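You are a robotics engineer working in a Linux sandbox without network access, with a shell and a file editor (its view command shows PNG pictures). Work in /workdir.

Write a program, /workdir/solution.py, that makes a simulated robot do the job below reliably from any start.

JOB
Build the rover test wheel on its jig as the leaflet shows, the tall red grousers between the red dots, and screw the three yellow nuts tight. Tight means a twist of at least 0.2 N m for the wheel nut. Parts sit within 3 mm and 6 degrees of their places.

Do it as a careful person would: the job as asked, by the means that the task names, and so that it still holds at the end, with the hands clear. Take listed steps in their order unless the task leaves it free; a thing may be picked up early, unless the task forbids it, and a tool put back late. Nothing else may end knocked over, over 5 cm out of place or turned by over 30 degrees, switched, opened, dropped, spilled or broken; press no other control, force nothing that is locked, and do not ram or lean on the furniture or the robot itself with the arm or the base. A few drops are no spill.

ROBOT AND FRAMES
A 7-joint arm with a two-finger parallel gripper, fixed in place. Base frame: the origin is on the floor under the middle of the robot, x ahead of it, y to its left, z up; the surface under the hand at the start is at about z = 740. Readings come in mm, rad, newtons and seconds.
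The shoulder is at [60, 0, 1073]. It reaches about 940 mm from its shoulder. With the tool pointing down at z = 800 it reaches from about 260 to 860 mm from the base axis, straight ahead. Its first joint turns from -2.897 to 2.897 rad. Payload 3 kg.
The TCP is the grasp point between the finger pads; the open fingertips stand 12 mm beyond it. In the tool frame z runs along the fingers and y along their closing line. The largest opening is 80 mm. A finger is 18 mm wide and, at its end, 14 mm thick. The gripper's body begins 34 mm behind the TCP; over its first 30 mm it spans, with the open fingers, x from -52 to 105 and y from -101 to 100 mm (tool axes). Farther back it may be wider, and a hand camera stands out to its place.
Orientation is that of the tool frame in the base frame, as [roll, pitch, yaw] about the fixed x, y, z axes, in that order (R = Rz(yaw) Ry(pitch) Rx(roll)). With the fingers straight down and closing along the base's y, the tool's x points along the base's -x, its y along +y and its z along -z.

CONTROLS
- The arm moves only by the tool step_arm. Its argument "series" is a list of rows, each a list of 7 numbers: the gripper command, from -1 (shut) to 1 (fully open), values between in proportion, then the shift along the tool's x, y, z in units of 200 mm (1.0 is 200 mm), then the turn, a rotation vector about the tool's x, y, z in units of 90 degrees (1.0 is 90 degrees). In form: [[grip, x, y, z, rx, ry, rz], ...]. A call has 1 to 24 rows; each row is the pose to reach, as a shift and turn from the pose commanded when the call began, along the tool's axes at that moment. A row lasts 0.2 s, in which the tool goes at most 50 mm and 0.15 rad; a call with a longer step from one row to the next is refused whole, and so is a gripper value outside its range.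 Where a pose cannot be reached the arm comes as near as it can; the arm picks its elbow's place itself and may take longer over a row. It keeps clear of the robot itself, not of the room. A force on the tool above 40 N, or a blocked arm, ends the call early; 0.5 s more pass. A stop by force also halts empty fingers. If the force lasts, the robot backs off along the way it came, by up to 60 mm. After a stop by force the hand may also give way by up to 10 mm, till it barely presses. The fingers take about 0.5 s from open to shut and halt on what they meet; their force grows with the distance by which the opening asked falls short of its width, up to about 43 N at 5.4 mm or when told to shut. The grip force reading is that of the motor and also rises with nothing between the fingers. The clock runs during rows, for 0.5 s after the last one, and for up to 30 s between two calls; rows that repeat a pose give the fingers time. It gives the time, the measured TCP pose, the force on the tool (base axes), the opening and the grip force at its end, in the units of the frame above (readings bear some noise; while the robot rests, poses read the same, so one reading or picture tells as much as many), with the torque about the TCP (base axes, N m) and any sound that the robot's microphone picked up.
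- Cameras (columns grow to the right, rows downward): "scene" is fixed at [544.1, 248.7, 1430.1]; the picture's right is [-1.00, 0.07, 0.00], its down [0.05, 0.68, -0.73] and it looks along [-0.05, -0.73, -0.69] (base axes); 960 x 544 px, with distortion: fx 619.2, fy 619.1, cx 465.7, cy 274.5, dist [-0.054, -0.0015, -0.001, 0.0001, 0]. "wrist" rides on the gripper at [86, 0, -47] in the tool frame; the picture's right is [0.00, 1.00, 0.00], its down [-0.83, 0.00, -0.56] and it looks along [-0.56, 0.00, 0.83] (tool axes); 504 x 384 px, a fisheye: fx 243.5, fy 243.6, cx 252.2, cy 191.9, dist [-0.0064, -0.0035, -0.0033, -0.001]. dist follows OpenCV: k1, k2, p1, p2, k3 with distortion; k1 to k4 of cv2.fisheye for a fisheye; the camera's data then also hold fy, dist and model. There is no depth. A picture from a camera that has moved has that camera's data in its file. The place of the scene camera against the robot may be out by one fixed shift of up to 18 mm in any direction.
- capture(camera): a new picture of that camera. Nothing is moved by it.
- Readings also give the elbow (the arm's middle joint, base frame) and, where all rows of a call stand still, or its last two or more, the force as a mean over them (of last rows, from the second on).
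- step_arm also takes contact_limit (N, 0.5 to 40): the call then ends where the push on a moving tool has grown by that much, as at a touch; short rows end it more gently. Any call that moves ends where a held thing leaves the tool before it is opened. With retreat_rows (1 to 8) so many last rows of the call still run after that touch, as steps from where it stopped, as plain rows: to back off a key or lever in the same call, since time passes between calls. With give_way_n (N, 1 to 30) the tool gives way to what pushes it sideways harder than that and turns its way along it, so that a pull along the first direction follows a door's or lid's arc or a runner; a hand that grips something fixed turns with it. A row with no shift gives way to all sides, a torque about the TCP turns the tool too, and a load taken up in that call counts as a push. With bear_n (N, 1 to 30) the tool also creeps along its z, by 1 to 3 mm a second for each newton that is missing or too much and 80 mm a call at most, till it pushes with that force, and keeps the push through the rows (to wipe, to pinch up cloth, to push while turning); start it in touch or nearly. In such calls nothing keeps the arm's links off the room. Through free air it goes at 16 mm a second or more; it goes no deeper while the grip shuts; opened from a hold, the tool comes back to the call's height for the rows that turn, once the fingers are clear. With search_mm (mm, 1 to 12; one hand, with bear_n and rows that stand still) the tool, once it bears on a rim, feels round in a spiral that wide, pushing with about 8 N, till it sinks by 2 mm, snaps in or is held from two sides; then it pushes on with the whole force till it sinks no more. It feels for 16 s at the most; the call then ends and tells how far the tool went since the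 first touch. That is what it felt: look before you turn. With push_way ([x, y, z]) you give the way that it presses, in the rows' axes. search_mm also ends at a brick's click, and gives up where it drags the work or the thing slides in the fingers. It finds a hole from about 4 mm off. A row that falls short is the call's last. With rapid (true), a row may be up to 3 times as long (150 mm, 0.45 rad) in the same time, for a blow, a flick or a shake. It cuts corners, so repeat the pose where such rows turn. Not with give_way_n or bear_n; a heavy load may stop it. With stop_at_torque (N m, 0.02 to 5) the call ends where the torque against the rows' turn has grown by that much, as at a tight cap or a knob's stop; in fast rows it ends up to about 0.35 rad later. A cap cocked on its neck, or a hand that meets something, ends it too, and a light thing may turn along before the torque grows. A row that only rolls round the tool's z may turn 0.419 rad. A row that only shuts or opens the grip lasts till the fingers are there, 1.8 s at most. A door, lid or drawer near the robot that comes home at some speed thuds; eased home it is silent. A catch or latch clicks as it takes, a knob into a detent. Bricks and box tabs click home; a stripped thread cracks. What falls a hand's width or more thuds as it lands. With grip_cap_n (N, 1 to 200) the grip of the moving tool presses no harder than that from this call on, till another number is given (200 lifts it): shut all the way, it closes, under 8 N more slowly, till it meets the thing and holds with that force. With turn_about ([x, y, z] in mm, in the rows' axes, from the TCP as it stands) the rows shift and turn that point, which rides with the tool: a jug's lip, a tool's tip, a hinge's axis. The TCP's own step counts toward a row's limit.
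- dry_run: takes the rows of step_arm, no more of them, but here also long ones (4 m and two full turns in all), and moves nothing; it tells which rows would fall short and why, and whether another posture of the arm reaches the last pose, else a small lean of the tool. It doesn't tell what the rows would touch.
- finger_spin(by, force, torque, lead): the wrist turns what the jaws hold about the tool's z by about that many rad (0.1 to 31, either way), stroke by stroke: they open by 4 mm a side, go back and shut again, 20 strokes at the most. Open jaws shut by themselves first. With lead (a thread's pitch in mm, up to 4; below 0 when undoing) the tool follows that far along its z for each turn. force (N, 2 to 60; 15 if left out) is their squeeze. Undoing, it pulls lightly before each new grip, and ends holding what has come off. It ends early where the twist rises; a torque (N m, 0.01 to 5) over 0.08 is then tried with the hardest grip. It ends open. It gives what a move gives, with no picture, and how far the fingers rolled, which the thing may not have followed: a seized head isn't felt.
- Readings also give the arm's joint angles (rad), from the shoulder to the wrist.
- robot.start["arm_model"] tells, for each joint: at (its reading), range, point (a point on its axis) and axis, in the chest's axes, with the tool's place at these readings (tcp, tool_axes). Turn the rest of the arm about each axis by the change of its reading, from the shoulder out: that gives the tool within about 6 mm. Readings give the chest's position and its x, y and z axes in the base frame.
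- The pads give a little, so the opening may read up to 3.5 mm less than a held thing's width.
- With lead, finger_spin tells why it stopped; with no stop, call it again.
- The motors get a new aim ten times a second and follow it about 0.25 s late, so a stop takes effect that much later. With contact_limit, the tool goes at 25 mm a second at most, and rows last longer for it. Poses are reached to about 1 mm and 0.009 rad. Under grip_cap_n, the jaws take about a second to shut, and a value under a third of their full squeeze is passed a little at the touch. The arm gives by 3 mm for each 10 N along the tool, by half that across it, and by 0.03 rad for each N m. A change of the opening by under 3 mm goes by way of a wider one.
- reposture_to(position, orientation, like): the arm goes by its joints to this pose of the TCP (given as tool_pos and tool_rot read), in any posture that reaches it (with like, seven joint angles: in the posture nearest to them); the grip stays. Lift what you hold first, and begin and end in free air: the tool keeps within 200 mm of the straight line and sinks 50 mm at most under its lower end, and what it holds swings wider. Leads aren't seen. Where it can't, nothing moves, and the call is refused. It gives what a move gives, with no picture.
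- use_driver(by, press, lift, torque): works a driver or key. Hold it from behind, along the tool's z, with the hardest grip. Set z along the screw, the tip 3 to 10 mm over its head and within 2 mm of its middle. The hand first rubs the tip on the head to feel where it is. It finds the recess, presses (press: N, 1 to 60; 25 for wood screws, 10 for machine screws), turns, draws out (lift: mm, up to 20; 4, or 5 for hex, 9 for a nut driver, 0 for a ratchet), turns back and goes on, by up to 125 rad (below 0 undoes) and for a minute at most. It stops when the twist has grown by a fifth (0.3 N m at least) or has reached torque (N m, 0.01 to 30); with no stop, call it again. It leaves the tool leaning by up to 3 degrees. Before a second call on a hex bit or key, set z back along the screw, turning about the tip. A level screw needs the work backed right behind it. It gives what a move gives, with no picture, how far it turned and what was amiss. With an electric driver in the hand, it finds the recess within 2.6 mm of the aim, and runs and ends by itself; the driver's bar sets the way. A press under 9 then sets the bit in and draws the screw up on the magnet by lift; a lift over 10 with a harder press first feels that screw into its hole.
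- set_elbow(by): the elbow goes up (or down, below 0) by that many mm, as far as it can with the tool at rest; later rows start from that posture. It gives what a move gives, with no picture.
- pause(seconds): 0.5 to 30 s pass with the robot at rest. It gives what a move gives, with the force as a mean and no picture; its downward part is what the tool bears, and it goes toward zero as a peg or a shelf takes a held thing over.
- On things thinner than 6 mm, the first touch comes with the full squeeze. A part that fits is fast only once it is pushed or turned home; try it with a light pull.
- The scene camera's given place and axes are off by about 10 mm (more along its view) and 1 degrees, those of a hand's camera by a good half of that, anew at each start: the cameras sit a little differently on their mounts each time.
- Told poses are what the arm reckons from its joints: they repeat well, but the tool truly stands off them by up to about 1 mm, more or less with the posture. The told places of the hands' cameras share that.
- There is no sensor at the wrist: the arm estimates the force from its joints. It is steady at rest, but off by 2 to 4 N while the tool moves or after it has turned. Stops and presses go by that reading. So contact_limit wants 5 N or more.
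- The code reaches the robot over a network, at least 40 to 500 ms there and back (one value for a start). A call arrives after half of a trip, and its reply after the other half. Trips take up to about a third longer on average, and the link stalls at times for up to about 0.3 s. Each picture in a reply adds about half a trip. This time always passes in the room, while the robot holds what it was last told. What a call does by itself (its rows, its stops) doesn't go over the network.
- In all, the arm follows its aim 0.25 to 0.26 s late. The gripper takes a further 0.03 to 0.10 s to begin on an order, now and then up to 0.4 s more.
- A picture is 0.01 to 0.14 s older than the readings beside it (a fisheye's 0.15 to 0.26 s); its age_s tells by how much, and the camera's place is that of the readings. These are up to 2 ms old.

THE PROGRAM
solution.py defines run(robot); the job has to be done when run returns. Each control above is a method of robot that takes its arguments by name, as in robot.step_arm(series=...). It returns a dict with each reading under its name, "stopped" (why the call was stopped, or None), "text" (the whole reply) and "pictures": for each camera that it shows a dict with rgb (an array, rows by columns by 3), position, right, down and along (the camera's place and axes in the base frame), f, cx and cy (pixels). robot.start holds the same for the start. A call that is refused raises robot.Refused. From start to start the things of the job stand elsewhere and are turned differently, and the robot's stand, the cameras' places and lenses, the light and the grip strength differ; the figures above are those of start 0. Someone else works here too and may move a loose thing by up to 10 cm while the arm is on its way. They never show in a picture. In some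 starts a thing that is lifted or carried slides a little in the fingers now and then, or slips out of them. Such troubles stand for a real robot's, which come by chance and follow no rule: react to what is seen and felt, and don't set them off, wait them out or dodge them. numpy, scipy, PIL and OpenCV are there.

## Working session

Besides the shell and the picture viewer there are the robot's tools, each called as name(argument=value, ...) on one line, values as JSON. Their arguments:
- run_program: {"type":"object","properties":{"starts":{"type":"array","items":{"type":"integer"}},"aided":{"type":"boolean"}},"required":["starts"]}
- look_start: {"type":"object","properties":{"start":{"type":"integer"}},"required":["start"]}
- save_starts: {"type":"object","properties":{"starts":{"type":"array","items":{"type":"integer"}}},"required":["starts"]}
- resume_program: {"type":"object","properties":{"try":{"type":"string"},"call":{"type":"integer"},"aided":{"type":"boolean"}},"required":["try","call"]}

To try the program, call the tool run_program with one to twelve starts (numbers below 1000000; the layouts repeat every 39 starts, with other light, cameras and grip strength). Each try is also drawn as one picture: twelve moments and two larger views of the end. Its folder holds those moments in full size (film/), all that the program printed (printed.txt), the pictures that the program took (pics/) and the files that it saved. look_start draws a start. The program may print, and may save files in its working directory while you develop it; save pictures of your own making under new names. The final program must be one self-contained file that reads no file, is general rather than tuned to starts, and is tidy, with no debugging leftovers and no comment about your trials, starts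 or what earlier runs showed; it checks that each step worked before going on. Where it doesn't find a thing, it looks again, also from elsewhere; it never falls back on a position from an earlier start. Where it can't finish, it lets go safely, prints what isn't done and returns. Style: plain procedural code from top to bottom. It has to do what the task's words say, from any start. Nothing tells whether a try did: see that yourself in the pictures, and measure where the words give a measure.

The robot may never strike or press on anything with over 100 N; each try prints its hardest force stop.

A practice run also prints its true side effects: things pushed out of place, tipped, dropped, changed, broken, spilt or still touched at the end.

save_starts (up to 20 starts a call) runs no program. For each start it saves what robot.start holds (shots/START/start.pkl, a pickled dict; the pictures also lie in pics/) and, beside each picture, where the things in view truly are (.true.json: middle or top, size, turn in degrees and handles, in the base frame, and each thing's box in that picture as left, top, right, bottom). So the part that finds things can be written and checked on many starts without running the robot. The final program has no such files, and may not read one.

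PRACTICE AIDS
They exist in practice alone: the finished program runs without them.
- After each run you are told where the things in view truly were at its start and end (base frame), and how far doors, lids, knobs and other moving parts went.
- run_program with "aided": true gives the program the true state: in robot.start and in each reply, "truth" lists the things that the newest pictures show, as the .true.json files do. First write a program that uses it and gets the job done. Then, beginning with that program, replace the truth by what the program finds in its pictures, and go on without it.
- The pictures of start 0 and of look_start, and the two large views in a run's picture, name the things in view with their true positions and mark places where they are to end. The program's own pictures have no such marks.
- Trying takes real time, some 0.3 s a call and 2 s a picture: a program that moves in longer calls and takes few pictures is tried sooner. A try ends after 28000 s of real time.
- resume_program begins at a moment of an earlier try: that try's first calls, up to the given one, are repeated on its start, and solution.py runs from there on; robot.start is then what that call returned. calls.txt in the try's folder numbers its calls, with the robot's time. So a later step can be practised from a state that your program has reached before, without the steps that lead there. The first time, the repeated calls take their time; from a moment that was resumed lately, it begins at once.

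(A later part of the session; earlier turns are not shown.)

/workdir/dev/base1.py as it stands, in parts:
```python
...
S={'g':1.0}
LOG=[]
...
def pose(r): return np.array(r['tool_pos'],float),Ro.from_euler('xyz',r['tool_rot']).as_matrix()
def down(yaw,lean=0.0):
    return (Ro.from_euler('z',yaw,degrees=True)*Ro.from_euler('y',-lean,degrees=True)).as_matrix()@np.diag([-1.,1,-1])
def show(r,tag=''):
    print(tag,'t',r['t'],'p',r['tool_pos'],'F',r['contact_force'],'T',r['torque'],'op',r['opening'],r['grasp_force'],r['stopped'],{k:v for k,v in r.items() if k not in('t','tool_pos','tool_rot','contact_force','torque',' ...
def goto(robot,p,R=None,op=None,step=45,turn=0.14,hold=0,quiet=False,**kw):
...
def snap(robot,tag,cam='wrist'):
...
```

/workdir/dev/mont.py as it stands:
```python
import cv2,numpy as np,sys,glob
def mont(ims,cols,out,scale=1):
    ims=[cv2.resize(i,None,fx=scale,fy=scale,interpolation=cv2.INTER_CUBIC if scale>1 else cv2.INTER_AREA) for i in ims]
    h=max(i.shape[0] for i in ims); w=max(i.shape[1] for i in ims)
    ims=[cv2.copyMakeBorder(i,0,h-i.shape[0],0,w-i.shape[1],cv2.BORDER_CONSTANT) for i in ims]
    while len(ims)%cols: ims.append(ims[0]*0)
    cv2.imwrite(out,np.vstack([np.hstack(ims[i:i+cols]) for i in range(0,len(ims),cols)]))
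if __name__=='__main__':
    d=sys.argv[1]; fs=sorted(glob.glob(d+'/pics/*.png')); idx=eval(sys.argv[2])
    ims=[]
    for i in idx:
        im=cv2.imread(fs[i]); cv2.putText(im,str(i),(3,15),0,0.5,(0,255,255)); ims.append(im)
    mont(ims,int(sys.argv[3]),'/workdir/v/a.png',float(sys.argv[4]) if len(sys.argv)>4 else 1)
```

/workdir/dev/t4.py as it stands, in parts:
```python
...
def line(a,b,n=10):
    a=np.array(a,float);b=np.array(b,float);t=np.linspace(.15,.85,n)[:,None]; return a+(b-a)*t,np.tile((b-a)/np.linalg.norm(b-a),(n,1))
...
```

```bash
cd /workdir; head -32 runs/005_start10/printed.txt | cut -c1-200
```

```text
snap 0 a p [-14.61 599.8  920.17] err [ 0.39 -0.2   0.17] [-2.1   1.78 -4.33] read [-0.19  0.2   0.03]
snap 1 a+1 p [-14.69 599.9  920.26] err [ 0.31 -0.1   0.26] [-2.24  2.1  -2.48] read [-0.11  0.1  -0.06]
snap 2 a+3 p [-14.69 599.9  920.26] err [ 0.31 -0.1   0.26] [-2.24  2.07 -2.44] read [-0.11  0.1  -0.06]
snap 3 (0.3, 0, 0) p [-14.69 599.9  920.26] err [ 0.01 -0.1   0.26] [-2.24  2.12 -2.41] read [-0.11  0.   -0.06]
snap 4 (0.3, 0, 0) p [-14.69 599.9  920.26] err [-0.29 -0.1   0.26] [-2.24  2.07 -2.44] read [-0.11  0.   -0.06]
snap 5 (0.3, 0, 0) p [-14.69 599.9  920.26] err [-0.59 -0.1   0.26] [-2.24  2.12 -2.41] read [-0.11  0.1  -0.06]
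snap 6 (0.3, 0, 0) p [-13.56 599.31 920.08] err [ 0.24 -0.69  0.08] [-2.02  1.97 -2.69] read [-0.14  0.09  0.12]
snap 7 (-0.3, 0, 0) p [-13.66 599.3  920.07] err [ 0.44 -0.7   0.07] [-2.15  1.92 -2.64] read [-0.14  0.1   0.13]
snap 8 (-0.3, 0, 0) p [-14.79 599.9  920.16] err [-0.39 -0.1   0.16] [-2.24  2.   -2.4 ] read [-0.11  0.1  -0.06]
snap 9 (-0.3, 0, 0) p [-14.79 599.9  920.17] err [-0.09 -0.1   0.17] [-2.15  2.04 -2.37] read [-0.01  0.1  -0.07]
snap 10 (-0.3, 0, 0) p [-14.79 599.9  920.17] err [ 0.21 -0.1   0.17] [-2.15  2.04 -2.37] read [-0.01  0.1  -0.07]
snap 11 (0, 0.3, 0) p [-14.69 599.9  920.17] err [ 0.31 -0.4   0.17] [-2.15  2.02 -2.44] read [-0.11  0.1  -0.07]
snap 12 (0, 0.3, 0) p [-14.79 599.9  920.17] err [ 0.21 -0.7   0.17] [-2.15  2.02 -2.44] read [-0.01  0.1  -0.07]
snap 13 (0, 0.3, 0) p [-15.68 600.29 920.05] err [-0.68 -0.61  0.05] [-2.32  2.07 -2.49] read [-0.22  0.21  0.25]
snap 14 (0, -0.3, 0) p [-15.59 600.3  920.06] err [-0.59 -0.3   0.06] [-2.24  2.12 -2.46] read [-0.21  0.2   0.24]
snap 15 (0, -0.3, 0) p [-15.58 600.3  920.06] err [-0.58 -0.    0.06] [-2.24  2.1  -2.53] read [-0.22  0.2   0.24]
snap 16 (0, -0.3, 0) p [-14.49 599.92 920.1 ] err [ 0.51 -0.08  0.1 ] [-1.79  2.21 -2.43] read [-0.31 -0.12  0.1 ]
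snap 17 (0, 0, -5) p [-14.58 599.99 915.25] err [ 0.42 -0.01  0.25] [-2.38  2.1  -2.53] read [-0.32  0.01 -0.05]
snap 18 (0, 0, -5) p [-14.89 599.57 910.12] err [ 0.11 -0.43  0.12] [-2.74  1.92 -2.36] read [ 0.09  0.33 -0.02]
snap 19 (0, 0, 10) p [-14.87 599.7  920.06] err [ 0.13 -0.3   0.06] [-2.21  2.09 -2.7 ] read [-0.03  0.    0.44]
snap 20 (0, 0, -10) p [-14.79 599.76 909.69] err [ 0.21 -0.24 -0.31] [-3.01  1.88 -2.33] read [ 0.09  0.14 -0.09]
snap 21 (0, 0, 10) p [-14.68 599.83 920.02] err [ 0.32 -0.17  0.02] [-1.46  1.9  -2.48] read [-0.12 -0.03 -0.22]
snap 22 (0.3, 0, -10) p [-14.5  599.47 910.12] err [ 0.2  -0.53  0.12] [-2.74  2.26 -2.38] read [0.   0.43 0.28]
180 [1.571, 0.374, 0.131, 2.007, -0.07, 0.766, -1.398] [49.1, 192.1, 1337.0] None 32.3
snap 23 180 p [-15.23 599.61 910.02] err [-0.53 -0.39  0.02] [ 0.18 -1.46 -1.2 ] read [ 0.33 -0.01  0.08]
270 [1.323, 0.4, 0.389, 2.004, -0.216, 0.775, -2.875] [76.8, 195.0, 1333.9] None 35.7
snap 25 270 p [-14.9  600.07 909.84] err [-0.2   0.07 -0.16] [ 3.6  -2.01  0.02] read [ 0.   -0.17  0.26]
300 [1.257, 0.412, 0.459, 2.0, -0.253, 0.785, -3.377] [85.0, 196.2, 1332.9] None 37.5
snap 27 300 p [-14.31 599.98 909.82] err [ 0.39 -0.02 -0.18] [-0.39  1.4   2.82] read [-0.39 -0.08  0.18]
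315 [1.208, 0.422, 0.511, 2.0, -0.286, 0.791, -3.616] [91.9, 197.1, 1332.0] None 38.7
snap 28 315 p [-14.84 599.69 910.01] err [-0.14 -0.31  0.01] [0.14 0.49 1.42] read [-0.16  0.01  0.19]
330 [0.801, 0.621, 0.97, 1.969, -0.658, 0.904, -3.643] [166.0, 207.0, 1302.9] None 40.3
```

```bash
cd /workdir/dev; cat > t5.py <<'E'
from cam0 import *
from mont import mont
def sproj(pic,P):
    R=np.column_stack([pic['right'],pic['down'],pic['along']]); X=(np.array(P,float)-pic['position'])@R
    K=np.array([[pic['f'],0,pic['cx']],[0,pic['fy'],pic['cy']],[0,0,1]])
    return cv2.projectPoints(X.reshape(-1,3),np.zeros(3),np.zeros(3),K,pic['dist'])[0].reshape(-1,2)
def crop(pic,r):
    p=np.array(r['tool_pos']); R=Ro.from_euler('xyz',r['tool_rot']).as_matrix()
    im=cv2.resize(pic['rgb'][...,::-1],None,fx=2,fy=2,interpolation=cv2.INTER_CUBIC)
    for x in(-52,-30,0,30,70,105,130):
        a,b=sproj(pic,[p+R@[x,0,12],p+R@[x,0,-130]])*2; cv2.line(im,tuple(a.astype(int)),tuple(b.astype(int)),(0,255,0))
    for z in(12,0,-34,-64,-100):
        a,b=sproj(pic,[p+R@[-52,0,z],p+R@[130,0,z]])*2; cv2.line(im,tuple(a.astype(int)),tuple(b.astype(int)),(0,255,255))
    c=sproj(pic,[p+R@[25,0,-50]])[0]*2
    return cv2.getRectSubPix(im,(600,450),tuple(c))
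L=pickle.load(open('../runs/005_start10/log.pkl','rb'))
ims=[crop(l['pic'],l['r']) for l in L if l['tag']=='s']
s=pickle.load(open('../shots/0/start.pkl','rb')); ims.append(crop(s['pictures']['scene'],s))
ims.append(cv2.resize(L[27]['pic']['rgb'][234:,152:352,::-1],None,fx=3,fy=3,interpolation=cv2.INTER_CUBIC))
mont(ims,3,'../v/a.png')
E
python3 t5.py
```

```text
(no output)
```

View /workdir/v/a.png

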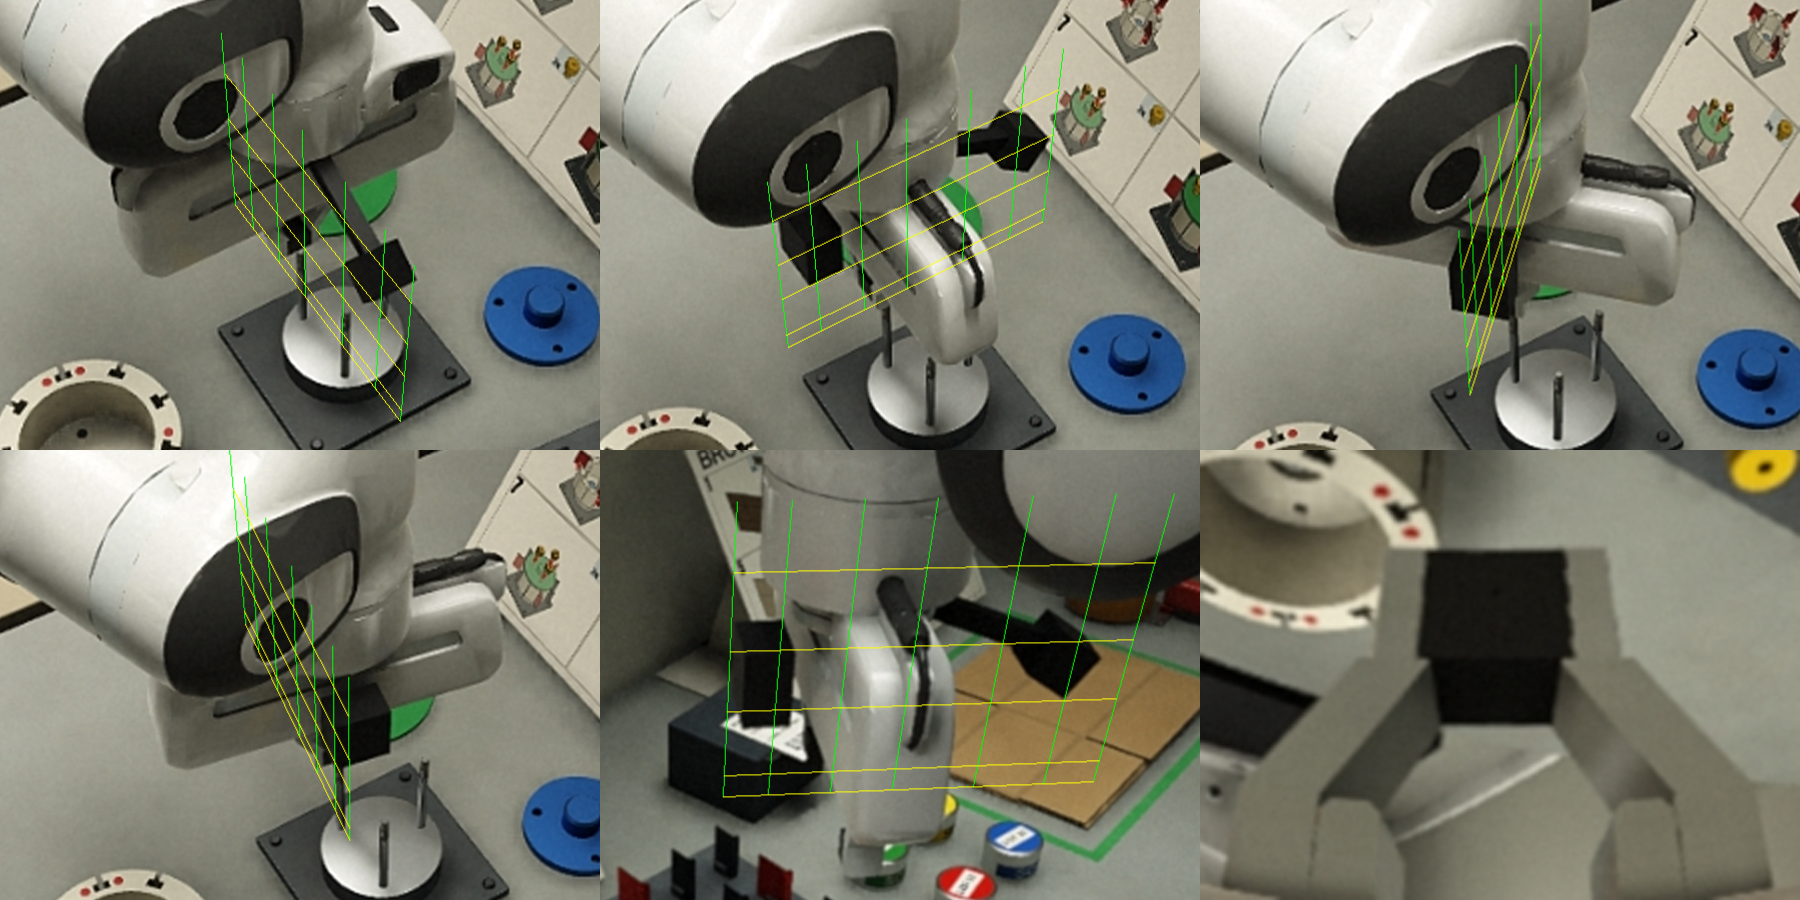

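```bash
cd /workdir; cat dev/base1.py > solution.py; cat >> solution.py <<'E'
U=lambda a: np.array([np.cos(np.radians(a)),np.sin(np.radians(a))])
J=np.array([-15.31,637.14])
def still(robot,n=4,**kw):
    r=robot.step_arm(series=[[S['g'],0,0,0,0,0,0]]*n,**kw); S['r']=r; show(r,'still')
    if kw: S['p'],S['R']=pose(r)
    return r
def run(robot):
    S['p'],S['R']=pose(robot.start)
    F=np.array([30.06,776.17])
    goto(robot,[*F,900],down(102.4-60),op=44); snap(robot,'a')
    goto(robot,[*F,768],step=30); snap(robot,'a')
    goto(robot,[*F,768],op=0); snap(robot,'a')
    goto(robot,[*F,890],step=30); snap(robot,'a')
    goto(robot,[*J,890],down(30)); goto(robot,[*J,877],hold=2); snap(robot,'a')
    r=goto(robot,[*J,860],contact_limit=6); snap(robot,'a')
    if r['stopped']: still(robot,bear_n=8,search_mm=3); snap(robot,'a')
    r=goto(robot,[*S['p'][:2],815],contact_limit=8); snap(robot,'a')
    goto(robot,S['p'],op=30,hold=2); snap(robot,'a')
    goto(robot,[*J,900]); snap(robot,'a')
    Rm=np.array([-21.43,448.89]); a=51.6+60+120   # grip place
    G=Rm+51.7*U(a)
    goto(robot,[*G,900],down(a-90),op=30); snap(robot,'a')
    goto(robot,[*G,786],step=30); snap(robot,'a')
    goto(robot,[*G,786],op=0,hold=2); snap(robot,'a')
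    goto(robot,[*G,910],step=30,hold=2); snap(robot,'a')
    a=150; G=J+51.7*U(a)
    goto(robot,[*G,910],down(a-90)); goto(robot,[*G,895],hold=2); snap(robot,'a')
    r=goto(robot,[*G,880],contact_limit=6); snap(robot,'a')
    if r['stopped']: still(robot,bear_n=8,search_mm=3); snap(robot,'a')
    r=goto(robot,[*S['p'][:2],820],contact_limit=8); snap(robot,'a')
    goto(robot,S['p'],op=26,hold=2); snap(robot,'a')
    goto(robot,[*G,900]); snap(robot,'a')
    for g,L,a in (((187.6,627.0),38,90),((135,626),26,130)):
        G=np.array(g)+U(84)*(23-L/2)
        goto(robot,[*G,900],down(84),op=16); goto(robot,[*G,820]); snap(robot,'a')
        goto(robot,[*G,786],step=30); snap(robot,'a')
        goto(robot,[*G,786],op=0,hold=2); snap(robot,'a')
        goto(robot,[*G,900],step=30,hold=2); snap(robot,'a')
        G=J+(48.35+23)*U(a)
        goto(robot,[*G,900],down(a)); goto(robot,[*G,870],hold=2); snap(robot,'a')
        r=goto(robot,[*G,858],contact_limit=6); snap(robot,'a')
        if r['stopped']: still(robot,bear_n=6,search_mm=2); snap(robot,'a')
        r=goto(robot,[*S['p'][:2],819],contact_limit=8); snap(robot,'a')
        goto(robot,S['p'],op=14,hold=2); snap(robot,'a')
        goto(robot,[*G,900])
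    pickle.dump(LOG,open('log.pkl','wb'))
E
```

```text
(no output)
```

run_program(starts=[10], aided=true)

```text
start 10: the program ran to its end; ended at 87 s after 78 calls; force stops 1, the hardest at 40 N; side effects: none; picture: runs/006_start10/film.png
truly, at the start (base frame, mm): hub flange middle [30.0, 776.0, 752.0], turned 12.0 degrees; slotted rim middle [-21.0, 449.0, 765.0], turned -38.0 degrees; tall grouser middle [188.0, 627.0, 768.0], turned 84.0 degrees; low grouser middle [135.0, 626.0, 768.0], turned 84.0 degrees; low grouser middle [239.0, 616.0, 768.0], turned 84.0 degrees; tall grouser middle [246.0, 688.0, 768.0], turned 84.0 degrees; low grouser middle [142.0, 693.0, 768.0], turned 84.0 degrees; low grouser middle [194.0, 688.0, 768.0], turned 84.0 degrees; tall grouser middle [149.0, 765.0, 768.0], turned 84.0 degrees; low grouser middle [200.0, 754.0, 768.0], turned 84.0 degrees; low grouser middle [252.0, 749.0, 768.0], turned 84.0 degrees; keeper disc middle [-164.0, 710.0, 748.0], turned 0.0 degrees; wheel nut middle [125.0, 556.0, 759.0], turned 174.0 degrees; wheel nut middle [184.0, 570.0, 759.0], turned 31.0 degrees; wheel nut middle [235.0, 545.0, 759.0], turned 174.0 degrees; parts board middle [191.0, 655.0, 748.0], turned -6.0 degrees
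truly, at the end (base frame, mm): hub flange middle [-15.0, 636.0, 782.0], turned 0.0 degrees; slotted rim middle [-15.0, 637.0, 803.0], turned -120.0 degrees; tall grouser middle [-15.0, 704.0, 805.0], turned 90.0 degrees; low grouser middle [-115.0, 706.0, 748.0], turned 25.0 degrees; low grouser middle [239.0, 616.0, 768.0], turned 84.0 degrees; tall grouser middle [246.0, 688.0, 768.0], turned 84.0 degrees; low grouser middle [142.0, 693.0, 768.0], turned 84.0 degrees; low grouser middle [194.0, 688.0, 768.0], turned 84.0 degrees; tall grouser middle [149.0, 765.0, 768.0], turned 84.0 degrees; low grouser middle [200.0, 754.0, 768.0], turned 84.0 degrees; low grouser middle [252.0, 749.0, 768.0], turned 84.0 degrees; keeper disc middle [-164.0, 710.0, 748.0], turned 0.0 degrees; wheel nut middle [125.0, 556.0, 759.0], turned 174.0 degrees; wheel nut middle [184.0, 570.0, 759.0], turned 31.0 degrees; wheel nut middle [235.0, 545.0, 759.0], turned 174.0 degrees; wheel leaflet middle [-24.0, 944.0, 873.0], turned 1.0 degrees
 far': '1, the hardest at 40 N'}
snap 28 a p [136.39 637.31 793.06] err [ 0.19 -0.09 -0.24] [ 0.21  0.81 -1.15] read [-0.19  0.09  0.24]
 t 61.3 p [136.0, 635.0, 892.5] F [1.4, 0.3, -2.4] T [0.0, -0.07, -0.04] op 1.9 42.1 None {'stops so far': '1, the hardest at 40 N'}
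snap 29 a p [136.24 635.1  892.33] err [ 0.24  0.1  -0.17] [-0.64  1.2  -0.25] read [-0.24 -0.1   0.17]
 t 63.3 p [-60.6, 691.6, 899.7] F [1.3, 1.4, -0.1] T [-0.18, 0.19, 0.13] op 1.9 41.8 None {'stops so far': '1, the hardest at 40 N'}
 t 64.5 p [-61.6, 692.7, 872.6] F [-0.5, -0.7, 7.1] T [0.07, 0.03, 0.12] op 1.9 42.3 None {'stops so far': '1, the hardest at 40 N'}
snap 30 a p [-61.59 692.44 872.73] err [-0.42  0.64  2.73] [ 1.15  1.89 -4.28] read [-0.01  0.26 -0.13]
 t 65.9 p [-61.4, 692.9, 871.6] F [-0.3, 0.2, -0.8] T [-0.14, -0.07, -0.11] op 1.9 42.1 stopped in row 1: the force on the tool changed by as much as was asked; the commanded pose now lies on the row's line, as far along as the tool got {'stops so far': '1, the hardest at 40 N', 'stopped in row 1': "the force on the tool changed by as much as was asked; the commanded pose now lies on the row's line, as far along as the tool got"}
snap 31 a p [-61.5  692.96 871.18] err [-0.1   0.06 -0.42] [ 0.68  0.19 -2.17] read [ 0.1  -0.06  0.42]
still t 83.3 p [-59.6, 692.3, 870.3] F [-3.5, 4.0, 3.6] T [-0.16, -0.09, -0.11] op 1.9 42.2 None {'the tool went since the first touch': [1.8, 0.0, -0.6], 'stops so far': '1, the hardest at 40 N'}
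snap 32 a p [-59.47 691.98 870.24] err [ 0.13 -0.32 -0.06] [ 1.15 -1.08  0.4 ] read [-0.13  0.32  0.06]
 t 84.7 p [-59.1, 691.5, 869.7] F [-1.3, 0.3, 1.0] T [-0.06, 0.13, -0.02] op 2.2 42.2 stopped in row 1: the force on the tool changed by as much as was asked; the commanded pose now lies on the row's line, as far along as the tool got {'stops so far': '1, the hardest at 40 N', 'stopped in row 1': "the force on the tool changed by as much as was asked; the commanded pose now lies on the row's line, as far along as the tool got"}
snap 33 a p [-58.82 691.59 869.79] err [0.28 0.09 0.09] [-0.65  0.76 -0.1 ] read [-0.28 -0.09 -0.09]
 t 86.3 p [-57.8, 690.7, 869.8] F [0.3, 0.0, 0.0] T [-0.02, 0.11, -0.05] op 14.0 0.1 None {'heard': 'thud', 'stops so far': '1, the hardest at 40 N'}
snap 34 a p [-57.38 690.74 869.8 ] err [ 1.72 -0.76  0.1 ] [-4.96 -3.07  8.07] read [-0.42 -0.04  0.  ]
 t 87.3 p [-59.7, 691.2, 899.3] F [0.2, 0.2, 0.7] T [0.02, 0.1, 0.12] op 14.0 0.1 None {'stops so far': '1, the hardest at 40 N'}
```

```bash
cd /workdir; head -76 runs/006_start10/printed.txt | cut -c1-330 | sed 's/ read .*//'
```

```text
 t 2.2 p [30.2, 775.6, 899.7] F [0.4, 0.5, 0.3] T [-0.14, 0.13, 0.06] op 44.0 0.0 None {}
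snap 0 a p [ 30.16 775.59 899.82] err [ 0.1  -0.58 -0.18] [ 0.88  1.28 -0.62]
 t 4.2 p [30.0, 775.6, 767.7] F [1.0, 0.0, 1.3] T [-0.07, 0.24, 0.12] op 44.0 0.0 None {}
snap 1 a p [ 29.89 775.61 767.48] err [-0.17 -0.56 -0.52] [ 1.63  1.03 -0.9 ]
 t 5.4 p [29.8, 775.5, 767.7] F [1.4, 0.5, 1.4] T [-0.15, 0.27, 0.11] op 27.3 42.2 None {}
snap 2 a p [ 29.77 775.61 767.55] err [-0.29 -0.56 -0.45] [ 1.35  1.22 -0.68]
 t 7.2 p [30.1, 775.4, 889.5] F [-0.1, -0.7, -1.5] T [0.07, 0.1, 0.19] op 27.3 41.6 None {}
snap 3 a p [ 30.3  775.59 889.37] err [ 0.24 -0.58 -0.63] [ 1.4   1.   -0.99]
 t 9.0 p [-15.5, 636.8, 890.4] F [0.2, 0.5, -1.1] T [-0.11, 0.25, 0.11] op 27.3 42.0 None {}
 t 10.2 p [-15.5, 636.8, 876.8] F [-0.1, -0.1, -1.4] T [-0.06, 0.24, 0.2] op 27.3 42.8 None {}
snap 4 a p [-15.58 636.75 876.84] err [-0.27 -0.39 -0.16] [ 4.24 -0.14  0.02]
 t 11.7 p [-15.7, 636.8, 860.3] F [0.2, 0.1, -0.6] T [-0.04, -0.14, -0.04] op 27.3 42.1 None {}
snap 5 a p [-15.69 637.08 859.96] err [-0.38 -0.06 -0.04] [ 4.39 -0.23  0.36]
 t 14.3 p [-15.4, 636.4, 815.3] F [-0.6, 0.2, -1.8] T [-0.01, -0.02, -0.01] op 27.3 42.5 None {}
snap 6 a p [-15.27 636.76 814.96] err [ 0.04 -0.38 -0.04] [ 4.49 -0.22  0.06]
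 t 15.7 p [-15.4, 636.8, 815.1] F [-0.7, -0.1, -0.2] T [0.05, -0.05, -0.04] op 30.2 0.1 None {}
snap 7 a p [-15.28 636.75 814.95] err [ 0.03 -0.39 -0.05] [ 4.26 -0.17  0.06]
 t 17.0 p [-15.8, 636.3, 900.2] F [0.6, -0.3, -0.8] T [0.06, 0.11, -0.11] op 30.2 0.0 None {}
snap 8 a p [-15.93 636.47 900.56] err [-0.62 -0.67  0.56] [ 1.81 -0.4  -0.88]
 t 20.6 p [-53.7, 407.7, 900.1] F [-0.2, 1.5, 1.9] T [-0.31, 0.34, 0.25] op 30.2 0.0 None {}
snap 9 a p [-53.69 408.15 900.29] err [-0.15 -0.23  0.29] [3.97 1.98 2.51]
 t 22.2 p [-53.3, 408.2, 785.8] F [-0.5, 0.2, 2.0] T [-0.13, 0.06, 0.4] op 30.2 0.0 None {}
snap 10 a p [-53.23 407.95 786.03] err [ 0.31 -0.42  0.03] [-0.56  0.13 -0.68]
 t 23.8 p [-53.3, 407.8, 786.0] F [0.0, -1.0, 1.8] T [0.02, 0.15, 0.29] op 16.7 41.9 None {}
snap 11 a p [-53.15 408.02 786.13] err [ 0.4  -0.36  0.13] [-0.01  1.15 -1.27]
 t 26.1 p [-54.0, 407.9, 910.3] F [0.6, 0.3, -1.5] T [-0.32, 0.4, 0.23] op 16.7 42.1 None {}
snap 12 a p [-53.68 407.97 910.62] err [-0.14 -0.4   0.62] [ 0.13  0.95 -0.54]
 t 29.1 p [-60.7, 663.4, 910.1] F [0.4, -0.7, -2.6] T [0.14, 0.12, 0.01] op 16.7 41.7 None {}
 t 30.4 p [-61.0, 662.8, 894.8] F [0.9, -0.4, -2.5] T [0.13, 0.34, 0.16] op 16.7 42.6 None {}
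snap 13 a p [-60.75 662.85 894.6 ] err [-0.67 -0.14 -0.4 ] [ 3.1  -0.48  4.39]
 t 31.8 p [-60.2, 662.6, 880.0] F [-0.8, 0.4, -3.3] T [0.01, -0.01, -0.02] op 16.7 42.5 None {}
snap 14 a p [-60.25 662.53 879.78] err [-0.16 -0.46 -0.22] [ 3.02 -0.18  4.09]
 t 33.2 p [-60.8, 662.9, 875.5] F [-0.1, -0.1, -2.4] T [0.02, 0.13, -0.07] op 16.7 42.1 stopped in row 1: the force on the tool changed by as much as was asked; the commanded pose now lies on the row's line, as far along as the tool got {'stopped in row 1': "the force on the tool changed by as much as was asked; the commanded po
snap 15 a p [-60.6  662.98 875.6 ] err [0.2  0.08 0.1 ] [ 0.96  0.54 -1.15]
 t 34.9 p [-60.7, 662.9, 875.5] F [-0.2, 0.2, -0.1] T [0.1, -0.02, -0.09] op 25.9 0.1 None {}
snap 16 a p [-60.59 662.96 875.58] err [0.21 0.06 0.08] [ 0.79  0.61 -1.31]
 t 35.9 p [-59.8, 663.0, 899.6] F [-0.2, -1.4, 0.7] T [0.09, 0.01, -0.16] op 25.9 0.1 None {}
snap 17 a p [-59.69 663.19 899.94] err [ 0.39  0.2  -0.06] [ 1.62  0.82 -1.43]
 t 37.9 p [188.5, 628.9, 899.6] F [-0.1, 0.7, -0.2] T [-0.26, 0.15, 0.02] op 15.9 0.0 None {}
 t 38.9 p [188.4, 630.1, 820.0] F [-0.4, -0.4, 0.6] T [-0.06, -0.11, 0.03] op 15.9 0.0 None {}
snap 18 a p [188.55 629.78 819.44] err [ 0.53 -1.2  -0.56] [ 1.4   3.28 -1.65]
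 t 40.1 p [188.3, 629.9, 785.8] F [0.4, 0.6, 1.4] T [-0.18, -0.02, 0.05] op 15.9 0.1 None {}
snap 19 a p [188.25 629.82 785.41] err [ 0.23 -1.16 -0.59] [ 2.23  3.46 -1.8 ]
 t 41.7 p [188.4, 629.6, 785.5] F [0.4, 0.6, 1.0] T [-0.18, -0.03, 0.07] op 2.2 41.9 None {}
snap 20 a p [188.25 629.73 785.33] err [ 0.23 -1.25 -0.67] [ 2.41  3.38 -1.74]
 t 43.8 p [188.2, 629.4, 899.7] F [-0.6, -0.6, 1.1] T [-0.07, 0.02, -0.06] op 2.2 42.3 None {}
snap 21 a p [188.54 629.63 899.62] err [ 0.52 -1.35 -0.38] [ 2.38  3.64 -1.78]
 t 45.6 p [-14.6, 707.9, 899.6] F [0.6, 0.8, 0.7] T [-0.21, 0.11, 0.05] op 2.2 41.9 None {}
 t 46.9 p [-14.2, 707.9, 870.0] F [-0.5, 1.3, 1.5] T [-0.21, 0.06, -0.02] op 2.2 42.1 None {}
snap 22 a p [-14.08 708.03 870.1 ] err [ 1.23 -0.46  0.1 ] [ 2.91  5.82 -4.55]
 t 48.2 p [-14.4, 708.3, 857.7] F [0.1, -1.5, 0.6] T [0.07, -0.02, 0.07] op 2.2 42.0 None {}
snap 23 a p [-14.41 708.22 857.97] err [ 0.9  -0.27 -0.03] [ 2.59  5.9  -4.21]
 t 50.6 p [-14.7, 708.1, 822.2] F [1.3, 0.4, 4.9] T [-0.21, 0.09, 0.04] op 2.2 42.2 None {}
snap 24 a p [-14.54 708.16 822.26] err [0.16 0.06 0.06] [ 1.25  0.97 -1.72]
 t 52.6 p [-14.7, 708.1, 822.3] F [1.1, 1.0, -0.9] T [-0.06, 0.11, 0.01] op 14.3 0.1 None {}
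snap 25 a p [-14.55 708.1  822.23] err [0.15 0.   0.03] [ 2.15  1.16 -1.62]
 t 53.8 p [-15.4, 707.5, 897.0] F [-0.2, -1.1, -1.9] T [0.14, 0.06, -0.11] op 14.3 0.1 None {}
 t 55.3 p [136.0, 636.0, 900.3] F [-0.1, 0.4, -1.7] T [-0.02, -0.01, 0.0] op 16.2 0.0 None {}
 t 56.4 p [136.1, 636.9, 820.3] F [0.3, 0.1, -1.5] T [-0.04, 0.01, -0.02] op 16.2 0.0 None {}
snap 26 a p [136.24 636.79 819.95] err [ 0.19  0.85 -0.05] [ 3.29 -1.77  1.24]
 t 57.9 p [135.4, 636.6, 793.6] F [0.2, 0.4, 0.6] T [0.06, 0.13, 0.03] op 16.2 0.0 stopped in row 2: the force on the tool passed its limit at 40 N (the readings are from after the stop); the commanded pose is now the measured one {'stops so far': '1, the hardest at 40 N', 'stopped in row 2': 'the force on the tool passed its li
snap 27 a p [135.58 636.52 793.44] err [ 0.18 -0.08 -0.16] [ 1.33 -1.01  0.51]
 t 59.3 p [136.2, 637.4, 793.3] F [-0.1, -1.8, 12.5] T [0.02, 0.09, 0.06] op 1.9 41.8 None {'stops so far': '1, the hardest at 40 N'}
snap 28 a p [136.39 637.31 793.06] err [ 0.19 -0.09 -0.24] [ 0.21  0.81 -1.15]
 t 61.3 p [136.0, 635.0, 892.5] F [1.4, 0.3, -2.4] T [0.0, -0.07, -0.04] op 1.9 42.1 None {'stops so far': '1, the hardest at 40 N'}
snap 29 a p [136.24 635.1  892.33] err [ 0.24  0.1  -0.17] [-0.64  1.2  -0.25]
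 t 63.3 p [-60.6, 691.6, 899.7] F [1.3, 1.4, -0.1] T [-0.18, 0.19, 0.13] op 1.9 41.8 None {'stops so far': '1, the hardest at 40 N'}
 t 64.5 p [-61.6, 692.7, 872.6] F [-0.5, -0.7, 7.1] T [0.07, 0.03, 0.12] op 1.9 42.3 None {'stops so far': '1, the hardest at 40 N'}
snap 30 a p [-61.59 692.44 872.73] err [-0.42  0.64  2.73] [ 1.15  1.89 -4.28]
 t 65.9 p [-61.4, 692.9, 871.6] F [-0.3, 0.2, -0.8] T [-0.14, -0.07, -0.11] op 1.9 42.1 stopped in row 1: the force on the tool changed by as much as was asked; the commanded pose now lies on the row's line, as far along as the tool got {'stops so far': '1, the hardest at 40 N', 'stopped in row 1': "the force on the tool changed
snap 31 a p [-61.5  692.96 871.18] err [-0.1   0.06 -0.42] [ 0.68  0.19 -2.17]
still t 83.3 p [-59.6, 692.3, 870.3] F [-3.5, 4.0, 3.6] T [-0.16, -0.09, -0.11] op 1.9 42.2 None {'the tool went since the first touch': [1.8, 0.0, -0.6], 'stops so far': '1, the hardest at 40 N'}
snap 32 a p [-59.47 691.98 870.24] err [ 0.13 -0.32 -0.06] [ 1.15 -1.08  0.4 ]
 t 84.7 p [-59.1, 691.5, 869.7] F [-1.3, 0.3, 1.0] T [-0.06, 0.13, -0.02] op 2.2 42.2 stopped in row 1: the force on the tool changed by as much as was asked; the commanded pose now lies on the row's line, as far along as the tool got {'stops so far': '1, the hardest at 40 N', 'stopped in row 1': "the force on the tool changed b
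snap 33 a p [-58.82 691.59 869.79] err [0.28 0.09 0.09] [-0.65  0.76 -0.1 ]
 t 86.3 p [-57.8, 690.7, 869.8] F [0.3, 0.0, 0.0] T [-0.02, 0.11, -0.05] op 14.0 0.1 None {'heard': 'thud', 'stops so far': '1, the hardest at 40 N'}
```

```bash
cd /workdir; python3 dev/mont.py runs/006_start10 "[i+2 for i in (2,4,6,8,11,12,13,15,20,21,22,24,28,29,30,34)]" 4
```

```text
(no output)
```

View /workdir/v/a.png

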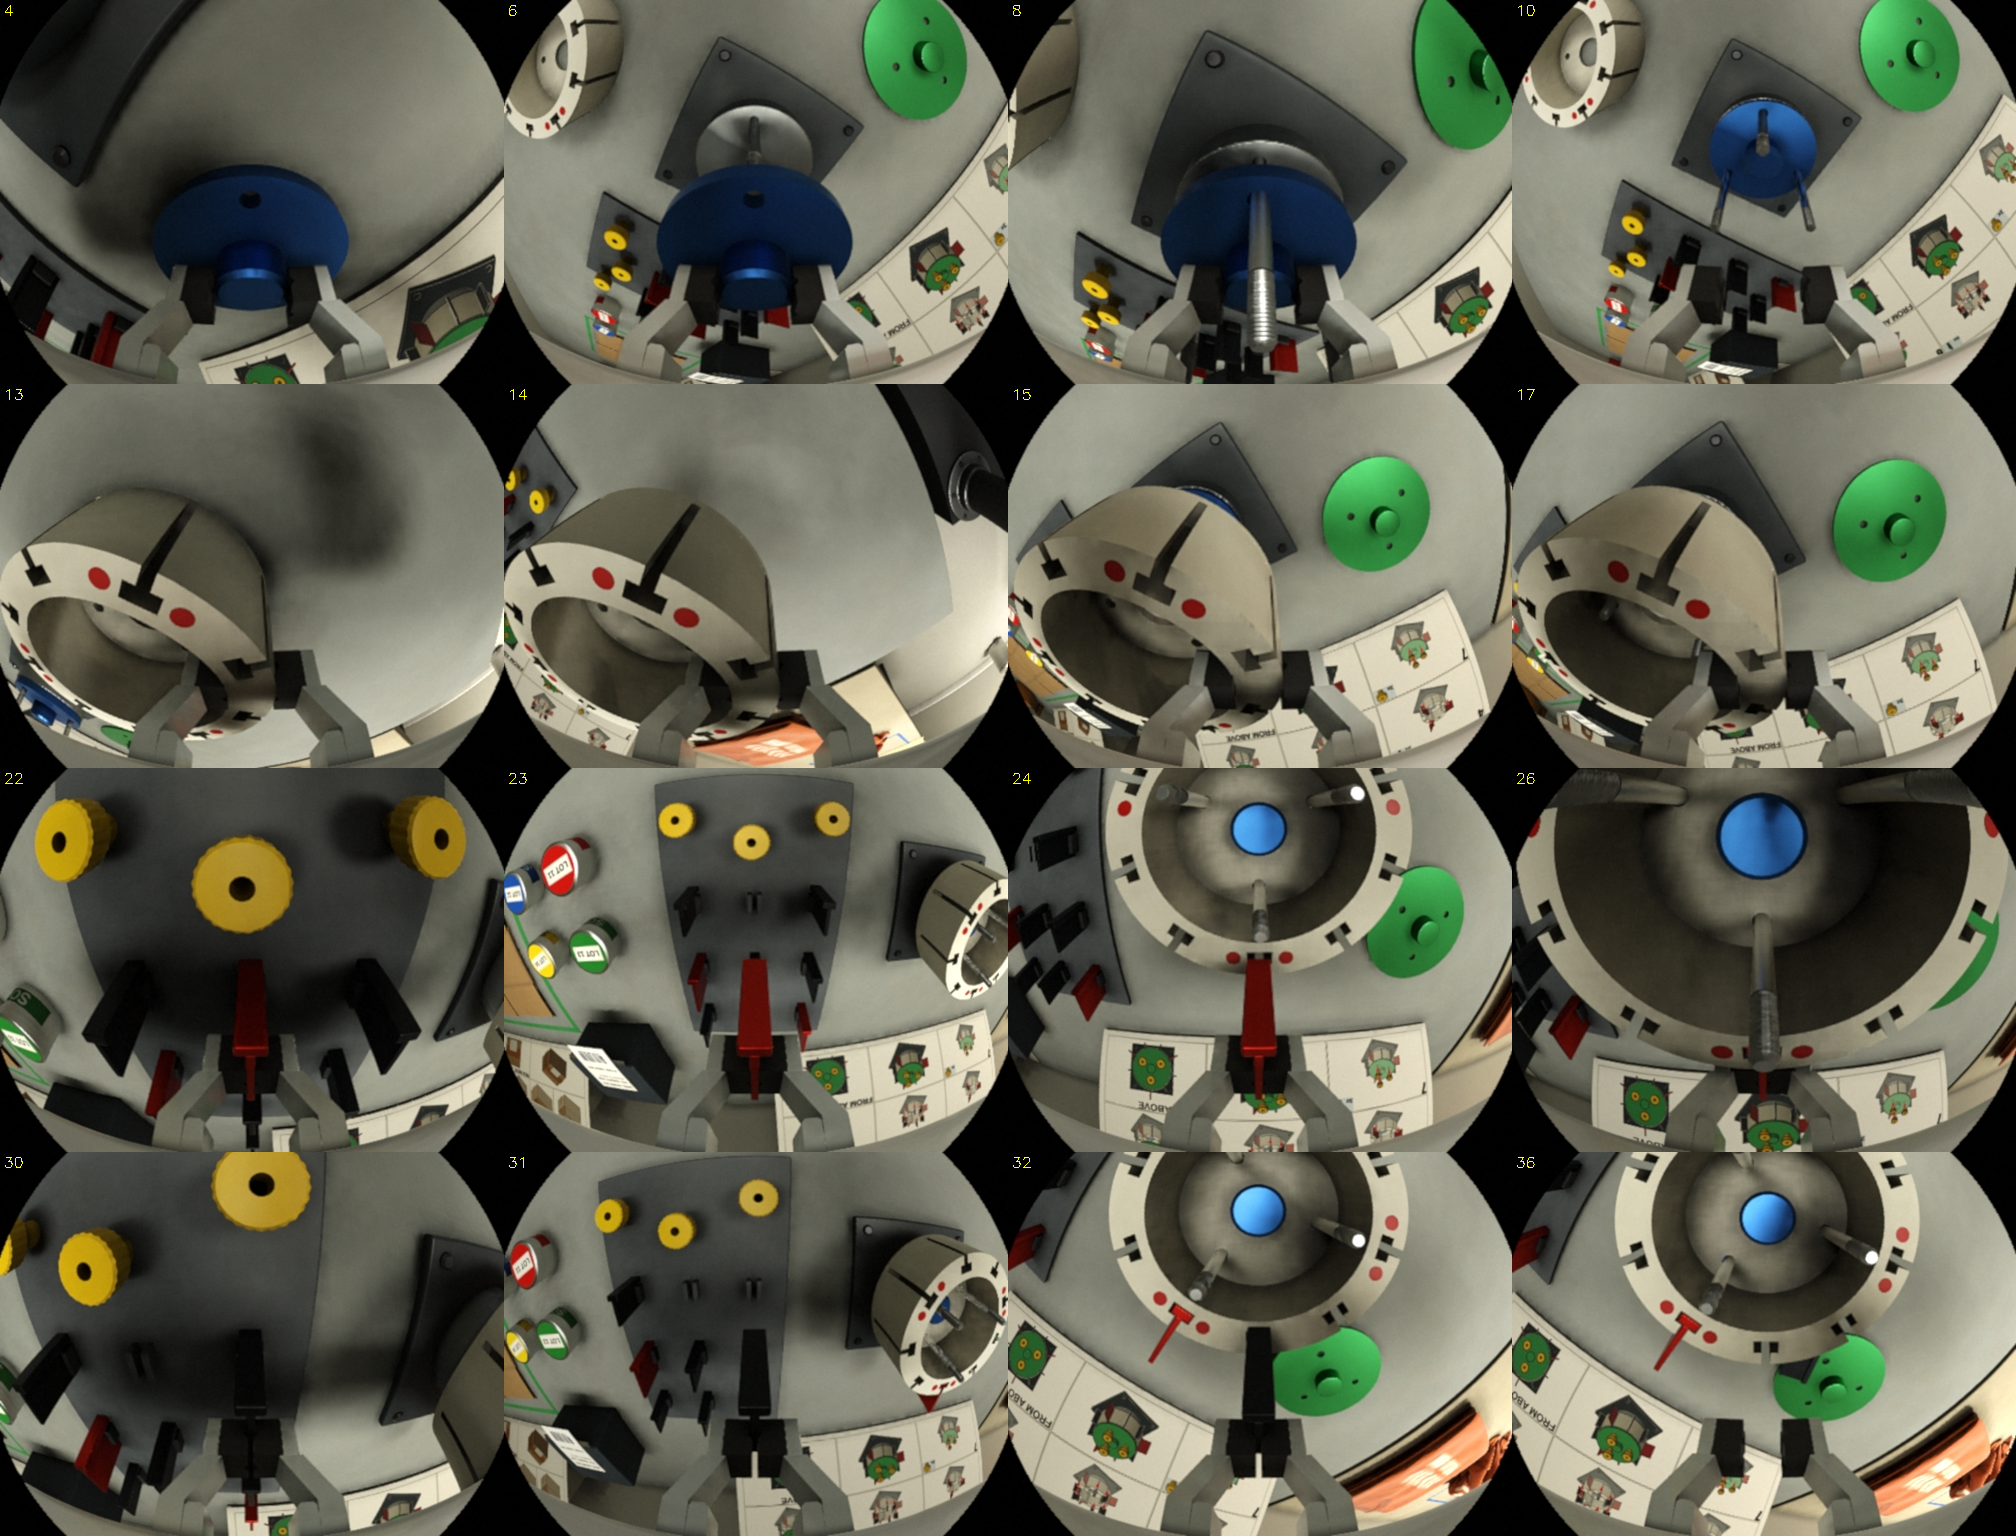

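```bash
cd /workdir; grep -n " 43.8 s\| 43.9 s\| 44.0 s" runs/006_start10/calls.txt; sed -i "s/r\['grasp_force'\],r\['stopped'\],{k:v for k,v in r.items() if k not in(/r['grasp_force'],(r['stopped'] or '')[:50],{k:v for k,v in r.items() if not k.startswith('stopped') and k not in(/" dev/base1.py; cat dev/base1.py > solution.py; cat >> solution.py <<'E'
U=lambda a: np.array([np.cos(np.radians(a)),np.sin(np.radians(a))])
J=np.array([-15.31,637.14])
def still(robot,n=4,**kw):
    r=robot.step_arm(series=[[S['g'],0,0,0,0,0,0]]*n,**kw); S['r']=r; show(r,'still')
    if kw: S['p'],S['R']=pose(r)
    return r
def run(robot):
    S['p'],S['R']=pose(robot.start); S['g']=-1
    a=90
    G=J+(48.35+22)*U(a)
    goto(robot,[*G,900],down(a))
    for d in [(0,0),(.7,0),(1.4,0),(2.1,0),(-.7,0),(-1.4,0),(-2.1,0),(0,.7),(0,1.4),(0,2.1),(0,-.7),(0,-1.4),(0,-2.1),(0,0)]:
        print('--',d)
        goto(robot,[*S['p'][:2],872],quiet=True)
        goto(robot,[*(G+d),872],down(a),quiet=True); p,R=snap(robot,'a'); print('TIP',p+R@[19.5,0,39.3]-[*(J+50.85*U(a)),828])
        r=goto(robot,[*(G+d),860],contact_limit=5,step=2)
        if r['stopped']: r=still(robot,bear_n=5,search_mm=3)
    r=goto(robot,[*S['p'][:2],821],contact_limit=8); snap(robot,'a')
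    goto(robot,S['p'],op=14,hold=2)
    goto(robot,[*G,900])
    F=np.array([-164.56,710.25])
    goto(robot,[*F,900],down(90.3),op=44)
    goto(robot,[*F,759.5],step=30); snap(robot,'a')
    goto(robot,[*F,759.5],op=0); snap(robot,'a')
    goto(robot,[*F,890],step=30); snap(robot,'a')
    goto(robot,[*J,890],down(90)); goto(robot,[*J,868],hold=2); snap(robot,'a')
    r=goto(robot,[*J,845],contact_limit=8); snap(robot,'a')
    goto(robot,S['p'],op=30,hold=2); snap(robot,'a')
    goto(robot,[*J,900]); snap(robot,'a')
    N=np.array([184,570.]); G=J+32*U(90)
    goto(robot,[*N,900],op=40); goto(robot,[*N,775]); snap(robot,'a')
    goto(robot,[*N,775],op=0); snap(robot,'a')
    goto(robot,[*N,900]); goto(robot,[*G,900]); goto(robot,[*G,880]); snap(robot,'a')
    r=goto(robot,[*G,860],contact_limit=5,step=2); snap(robot,'a')
    still(robot,bear_n=4); snap(robot,'a')
    for k in range(5):
        r=robot.finger_spin(by=6.28,force=15,torque=0.3,lead=1.0); show(r,'spin'); snap(robot,'a'); print([t for t in LOG[-1]['truth'] if t['name']=='wheel nut' and t['centre'][2]>800])
    print(r['text'])
    pickle.dump(LOG,open('log.pkl','wb'))
E
```

```text
46:46 43.8 s step_arm
47:47 43.9 s capture
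```

resume_program(try="006_start10", call=46, aided=true)

```text
start 10: the program ran to its end; ended at 303 s after 103 calls; force stops 0; side effects: none; picture: runs/007_start10/film.png
truly, at the start (base frame, mm): hub flange middle [30.0, 776.0, 752.0], turned 12.0 degrees; slotted rim middle [-21.0, 449.0, 765.0], turned -38.0 degrees; tall grouser middle [188.0, 627.0, 768.0], turned 84.0 degrees; low grouser middle [135.0, 626.0, 768.0], turned 84.0 degrees; low grouser middle [239.0, 616.0, 768.0], turned 84.0 degrees; tall grouser middle [246.0, 688.0, 768.0], turned 84.0 degrees; low grouser middle [142.0, 693.0, 768.0], turned 84.0 degrees; low grouser middle [194.0, 688.0, 768.0], turned 84.0 degrees; tall grouser middle [149.0, 765.0, 768.0], turned 84.0 degrees; low grouser middle [200.0, 754.0, 768.0], turned 84.0 degrees; low grouser middle [252.0, 749.0, 768.0], turned 84.0 degrees; keeper disc middle [-164.0, 710.0, 748.0], turned 0.0 degrees; wheel nut middle [125.0, 556.0, 759.0], turned 174.0 degrees; wheel nut middle [184.0, 570.0, 759.0], turned 31.0 degrees; wheel nut middle [235.0, 545.0, 759.0], turned 174.0 degrees; parts board middle [191.0, 655.0, 748.0], turned -6.0 degrees
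truly, at the end (base frame, mm): slotted rim middle [-15.0, 637.0, 803.0], turned -120.0 degrees; low grouser middle [135.0, 626.0, 768.0], turned 84.0 degrees; low grouser middle [239.0, 616.0, 768.0], turned 84.0 degrees; tall grouser middle [246.0, 688.0, 768.0], turned 84.0 degrees; low grouser middle [142.0, 693.0, 768.0], turned 84.0 degrees; low grouser middle [194.0, 688.0, 768.0], turned 84.0 degrees; tall grouser middle [149.0, 765.0, 768.0], turned 84.0 degrees; low grouser middle [200.0, 754.0, 768.0], turned 84.0 degrees; low grouser middle [252.0, 749.0, 768.0], turned 84.0 degrees; keeper disc middle [-15.0, 637.0, 837.0], turned 0.0 degrees; wheel nut middle [125.0, 556.0, 759.0], turned 174.0 degrees; wheel nut middle [-15.0, 669.0, 846.0], turned 44.0 degrees; wheel nut middle [235.0, 545.0, 759.0], turned 174.0 degrees; parts board middle [191.0, 655.0, 748.0], turned -6.0 degrees; wheel leaflet middle [-24.0, 944.0, 873.0], turned 1.0 degrees; sample tin middle [355.0, 640.0, 757.0], turned -4.0 degrees
 t 155.1 p [-15.1, 668.9, 866.5] F [0.9, -0.7, 3.9] T [-0.12, -0.08, 0.12] op 24.6 41.8  {}
snap 26 a p [-14.79 668.91 866.37] err [ 0.31  0.01 -0.13] [ 0.2   0.67 -0.58] read [-0.31 -0.01  0.13]
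spin t 183.4 p [-15.1, 669.4, 865.0] F [1.2, 0.0, 0.0] T [0.01, 0.15, -0.14] op 39.2 0.0  {'fingers rolled': 6.283, 'strokes': 4}
snap 27 a p [-14.81 669.6  865.27] err [ 0.29  0.7  -1.23] [-2.1   2.67 -0.29] read [-0.29 -0.7   1.23]
[{'name': 'wheel nut', 'centre': [-15.0, 669.0, 850.0], 'size': [26.0, 26.0, 26.0], 'yaw': 32.0, 'tilt': 0, 'foot_top_z': [837.0, 863.0]}]
spin t 213.5 p [-14.8, 669.1, 863.9] F [-0.1, -0.9, 0.2] T [0.02, 0.06, -0.13] op 39.2 0.0  {'fingers rolled': 6.283, 'strokes': 4}
snap 28 a p [-14.69 669.11 863.83] err [ 0.41  0.21 -2.67] [-6.09  9.14 -7.59] read [-0.41 -0.21  2.67]
[{'name': 'wheel nut', 'centre': [-15.0, 669.0, 849.0], 'size': [26.0, 26.0, 26.0], 'yaw': 33.0, 'tilt': 0, 'foot_top_z': [836.0, 862.0]}]
spin t 242.9 p [-15.1, 668.9, 862.6] F [1.0, 0.9, -0.5] T [-0.01, 0.12, -0.17] op 38.9 0.0  {'fingers rolled': 6.283, 'strokes': 4}
snap 29 a p [-15.3  668.8  862.49] err [-0.2  -0.1  -4.01] [ -4.14   7.53 -12.35] read [0.2  0.1  4.01]
[{'name': 'wheel nut', 'centre': [-15.0, 669.0, 848.0], 'size': [26.0, 26.0, 26.0], 'yaw': 37.0, 'tilt': 0, 'foot_top_z': [835.0, 861.0]}]
spin t 272.8 p [-14.9, 669.2, 862.1] F [1.6, -0.4, -0.7] T [0.05, 0.27, -0.05] op 39.4 0.0  {'fingers rolled': 6.283, 'strokes': 4}
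snap 30 a p [-14.96 668.92 862.09] err [ 0.14  0.02 -4.41] [-10.08   6.42  -8.76] read [-0.14 -0.02  4.41]
[{'name': 'wheel nut', 'centre': [-15.0, 669.0, 847.0], 'size': [26.0, 26.0, 26.0], 'yaw': 44.0, 'tilt': 0, 'foot_top_z': [834.0, 860.0]}]
spin t 302.3 p [-15.0, 668.8, 860.5] F [2.3, -0.8, -0.2] T [0.14, 0.25, -0.07] op 38.6 0.0  {'fingers rolled': 6.283, 'strokes': 4}
snap 31 a p [-15.02 668.77 860.47] err [ 0.08 -0.13 -6.03] [-17.31   8.46 -15.16] read [-0.08  0.13  6.03]
[{'name': 'wheel nut', 'centre': [-15.0, 669.0, 846.0], 'size': [26.0, 26.0, 26.0], 'yaw': 44.0, 'tilt': 0, 'foot_top_z': [833.0, 859.0]}]
t: 302.3
tool_pos: [-15.0, 668.8, 860.5]
tool_rot: [3.134, -0.017, -1.585]
contact_force: [2.3, -0.8, -0.2]
mean force: [2.23, -0.83, -0.13]
torque: [0.14, 0.25, -0.07]
opening: 38.6
grasp_force: 0.0
joint angles: [1.47, 0.658, 0.241, 1.695, -0.188, 0.829, 0.236]
elbow: [65.9, 256.9, 1274.1]
chest position: [0.0, 0.1, 1073.0]
chest axes: [[1.0, 0.0, 0.0], [0.0, 1.0, 0.0], [0.0, 0.0, 1.0]]
fingers rolled: 6.283
strokes: 4
```

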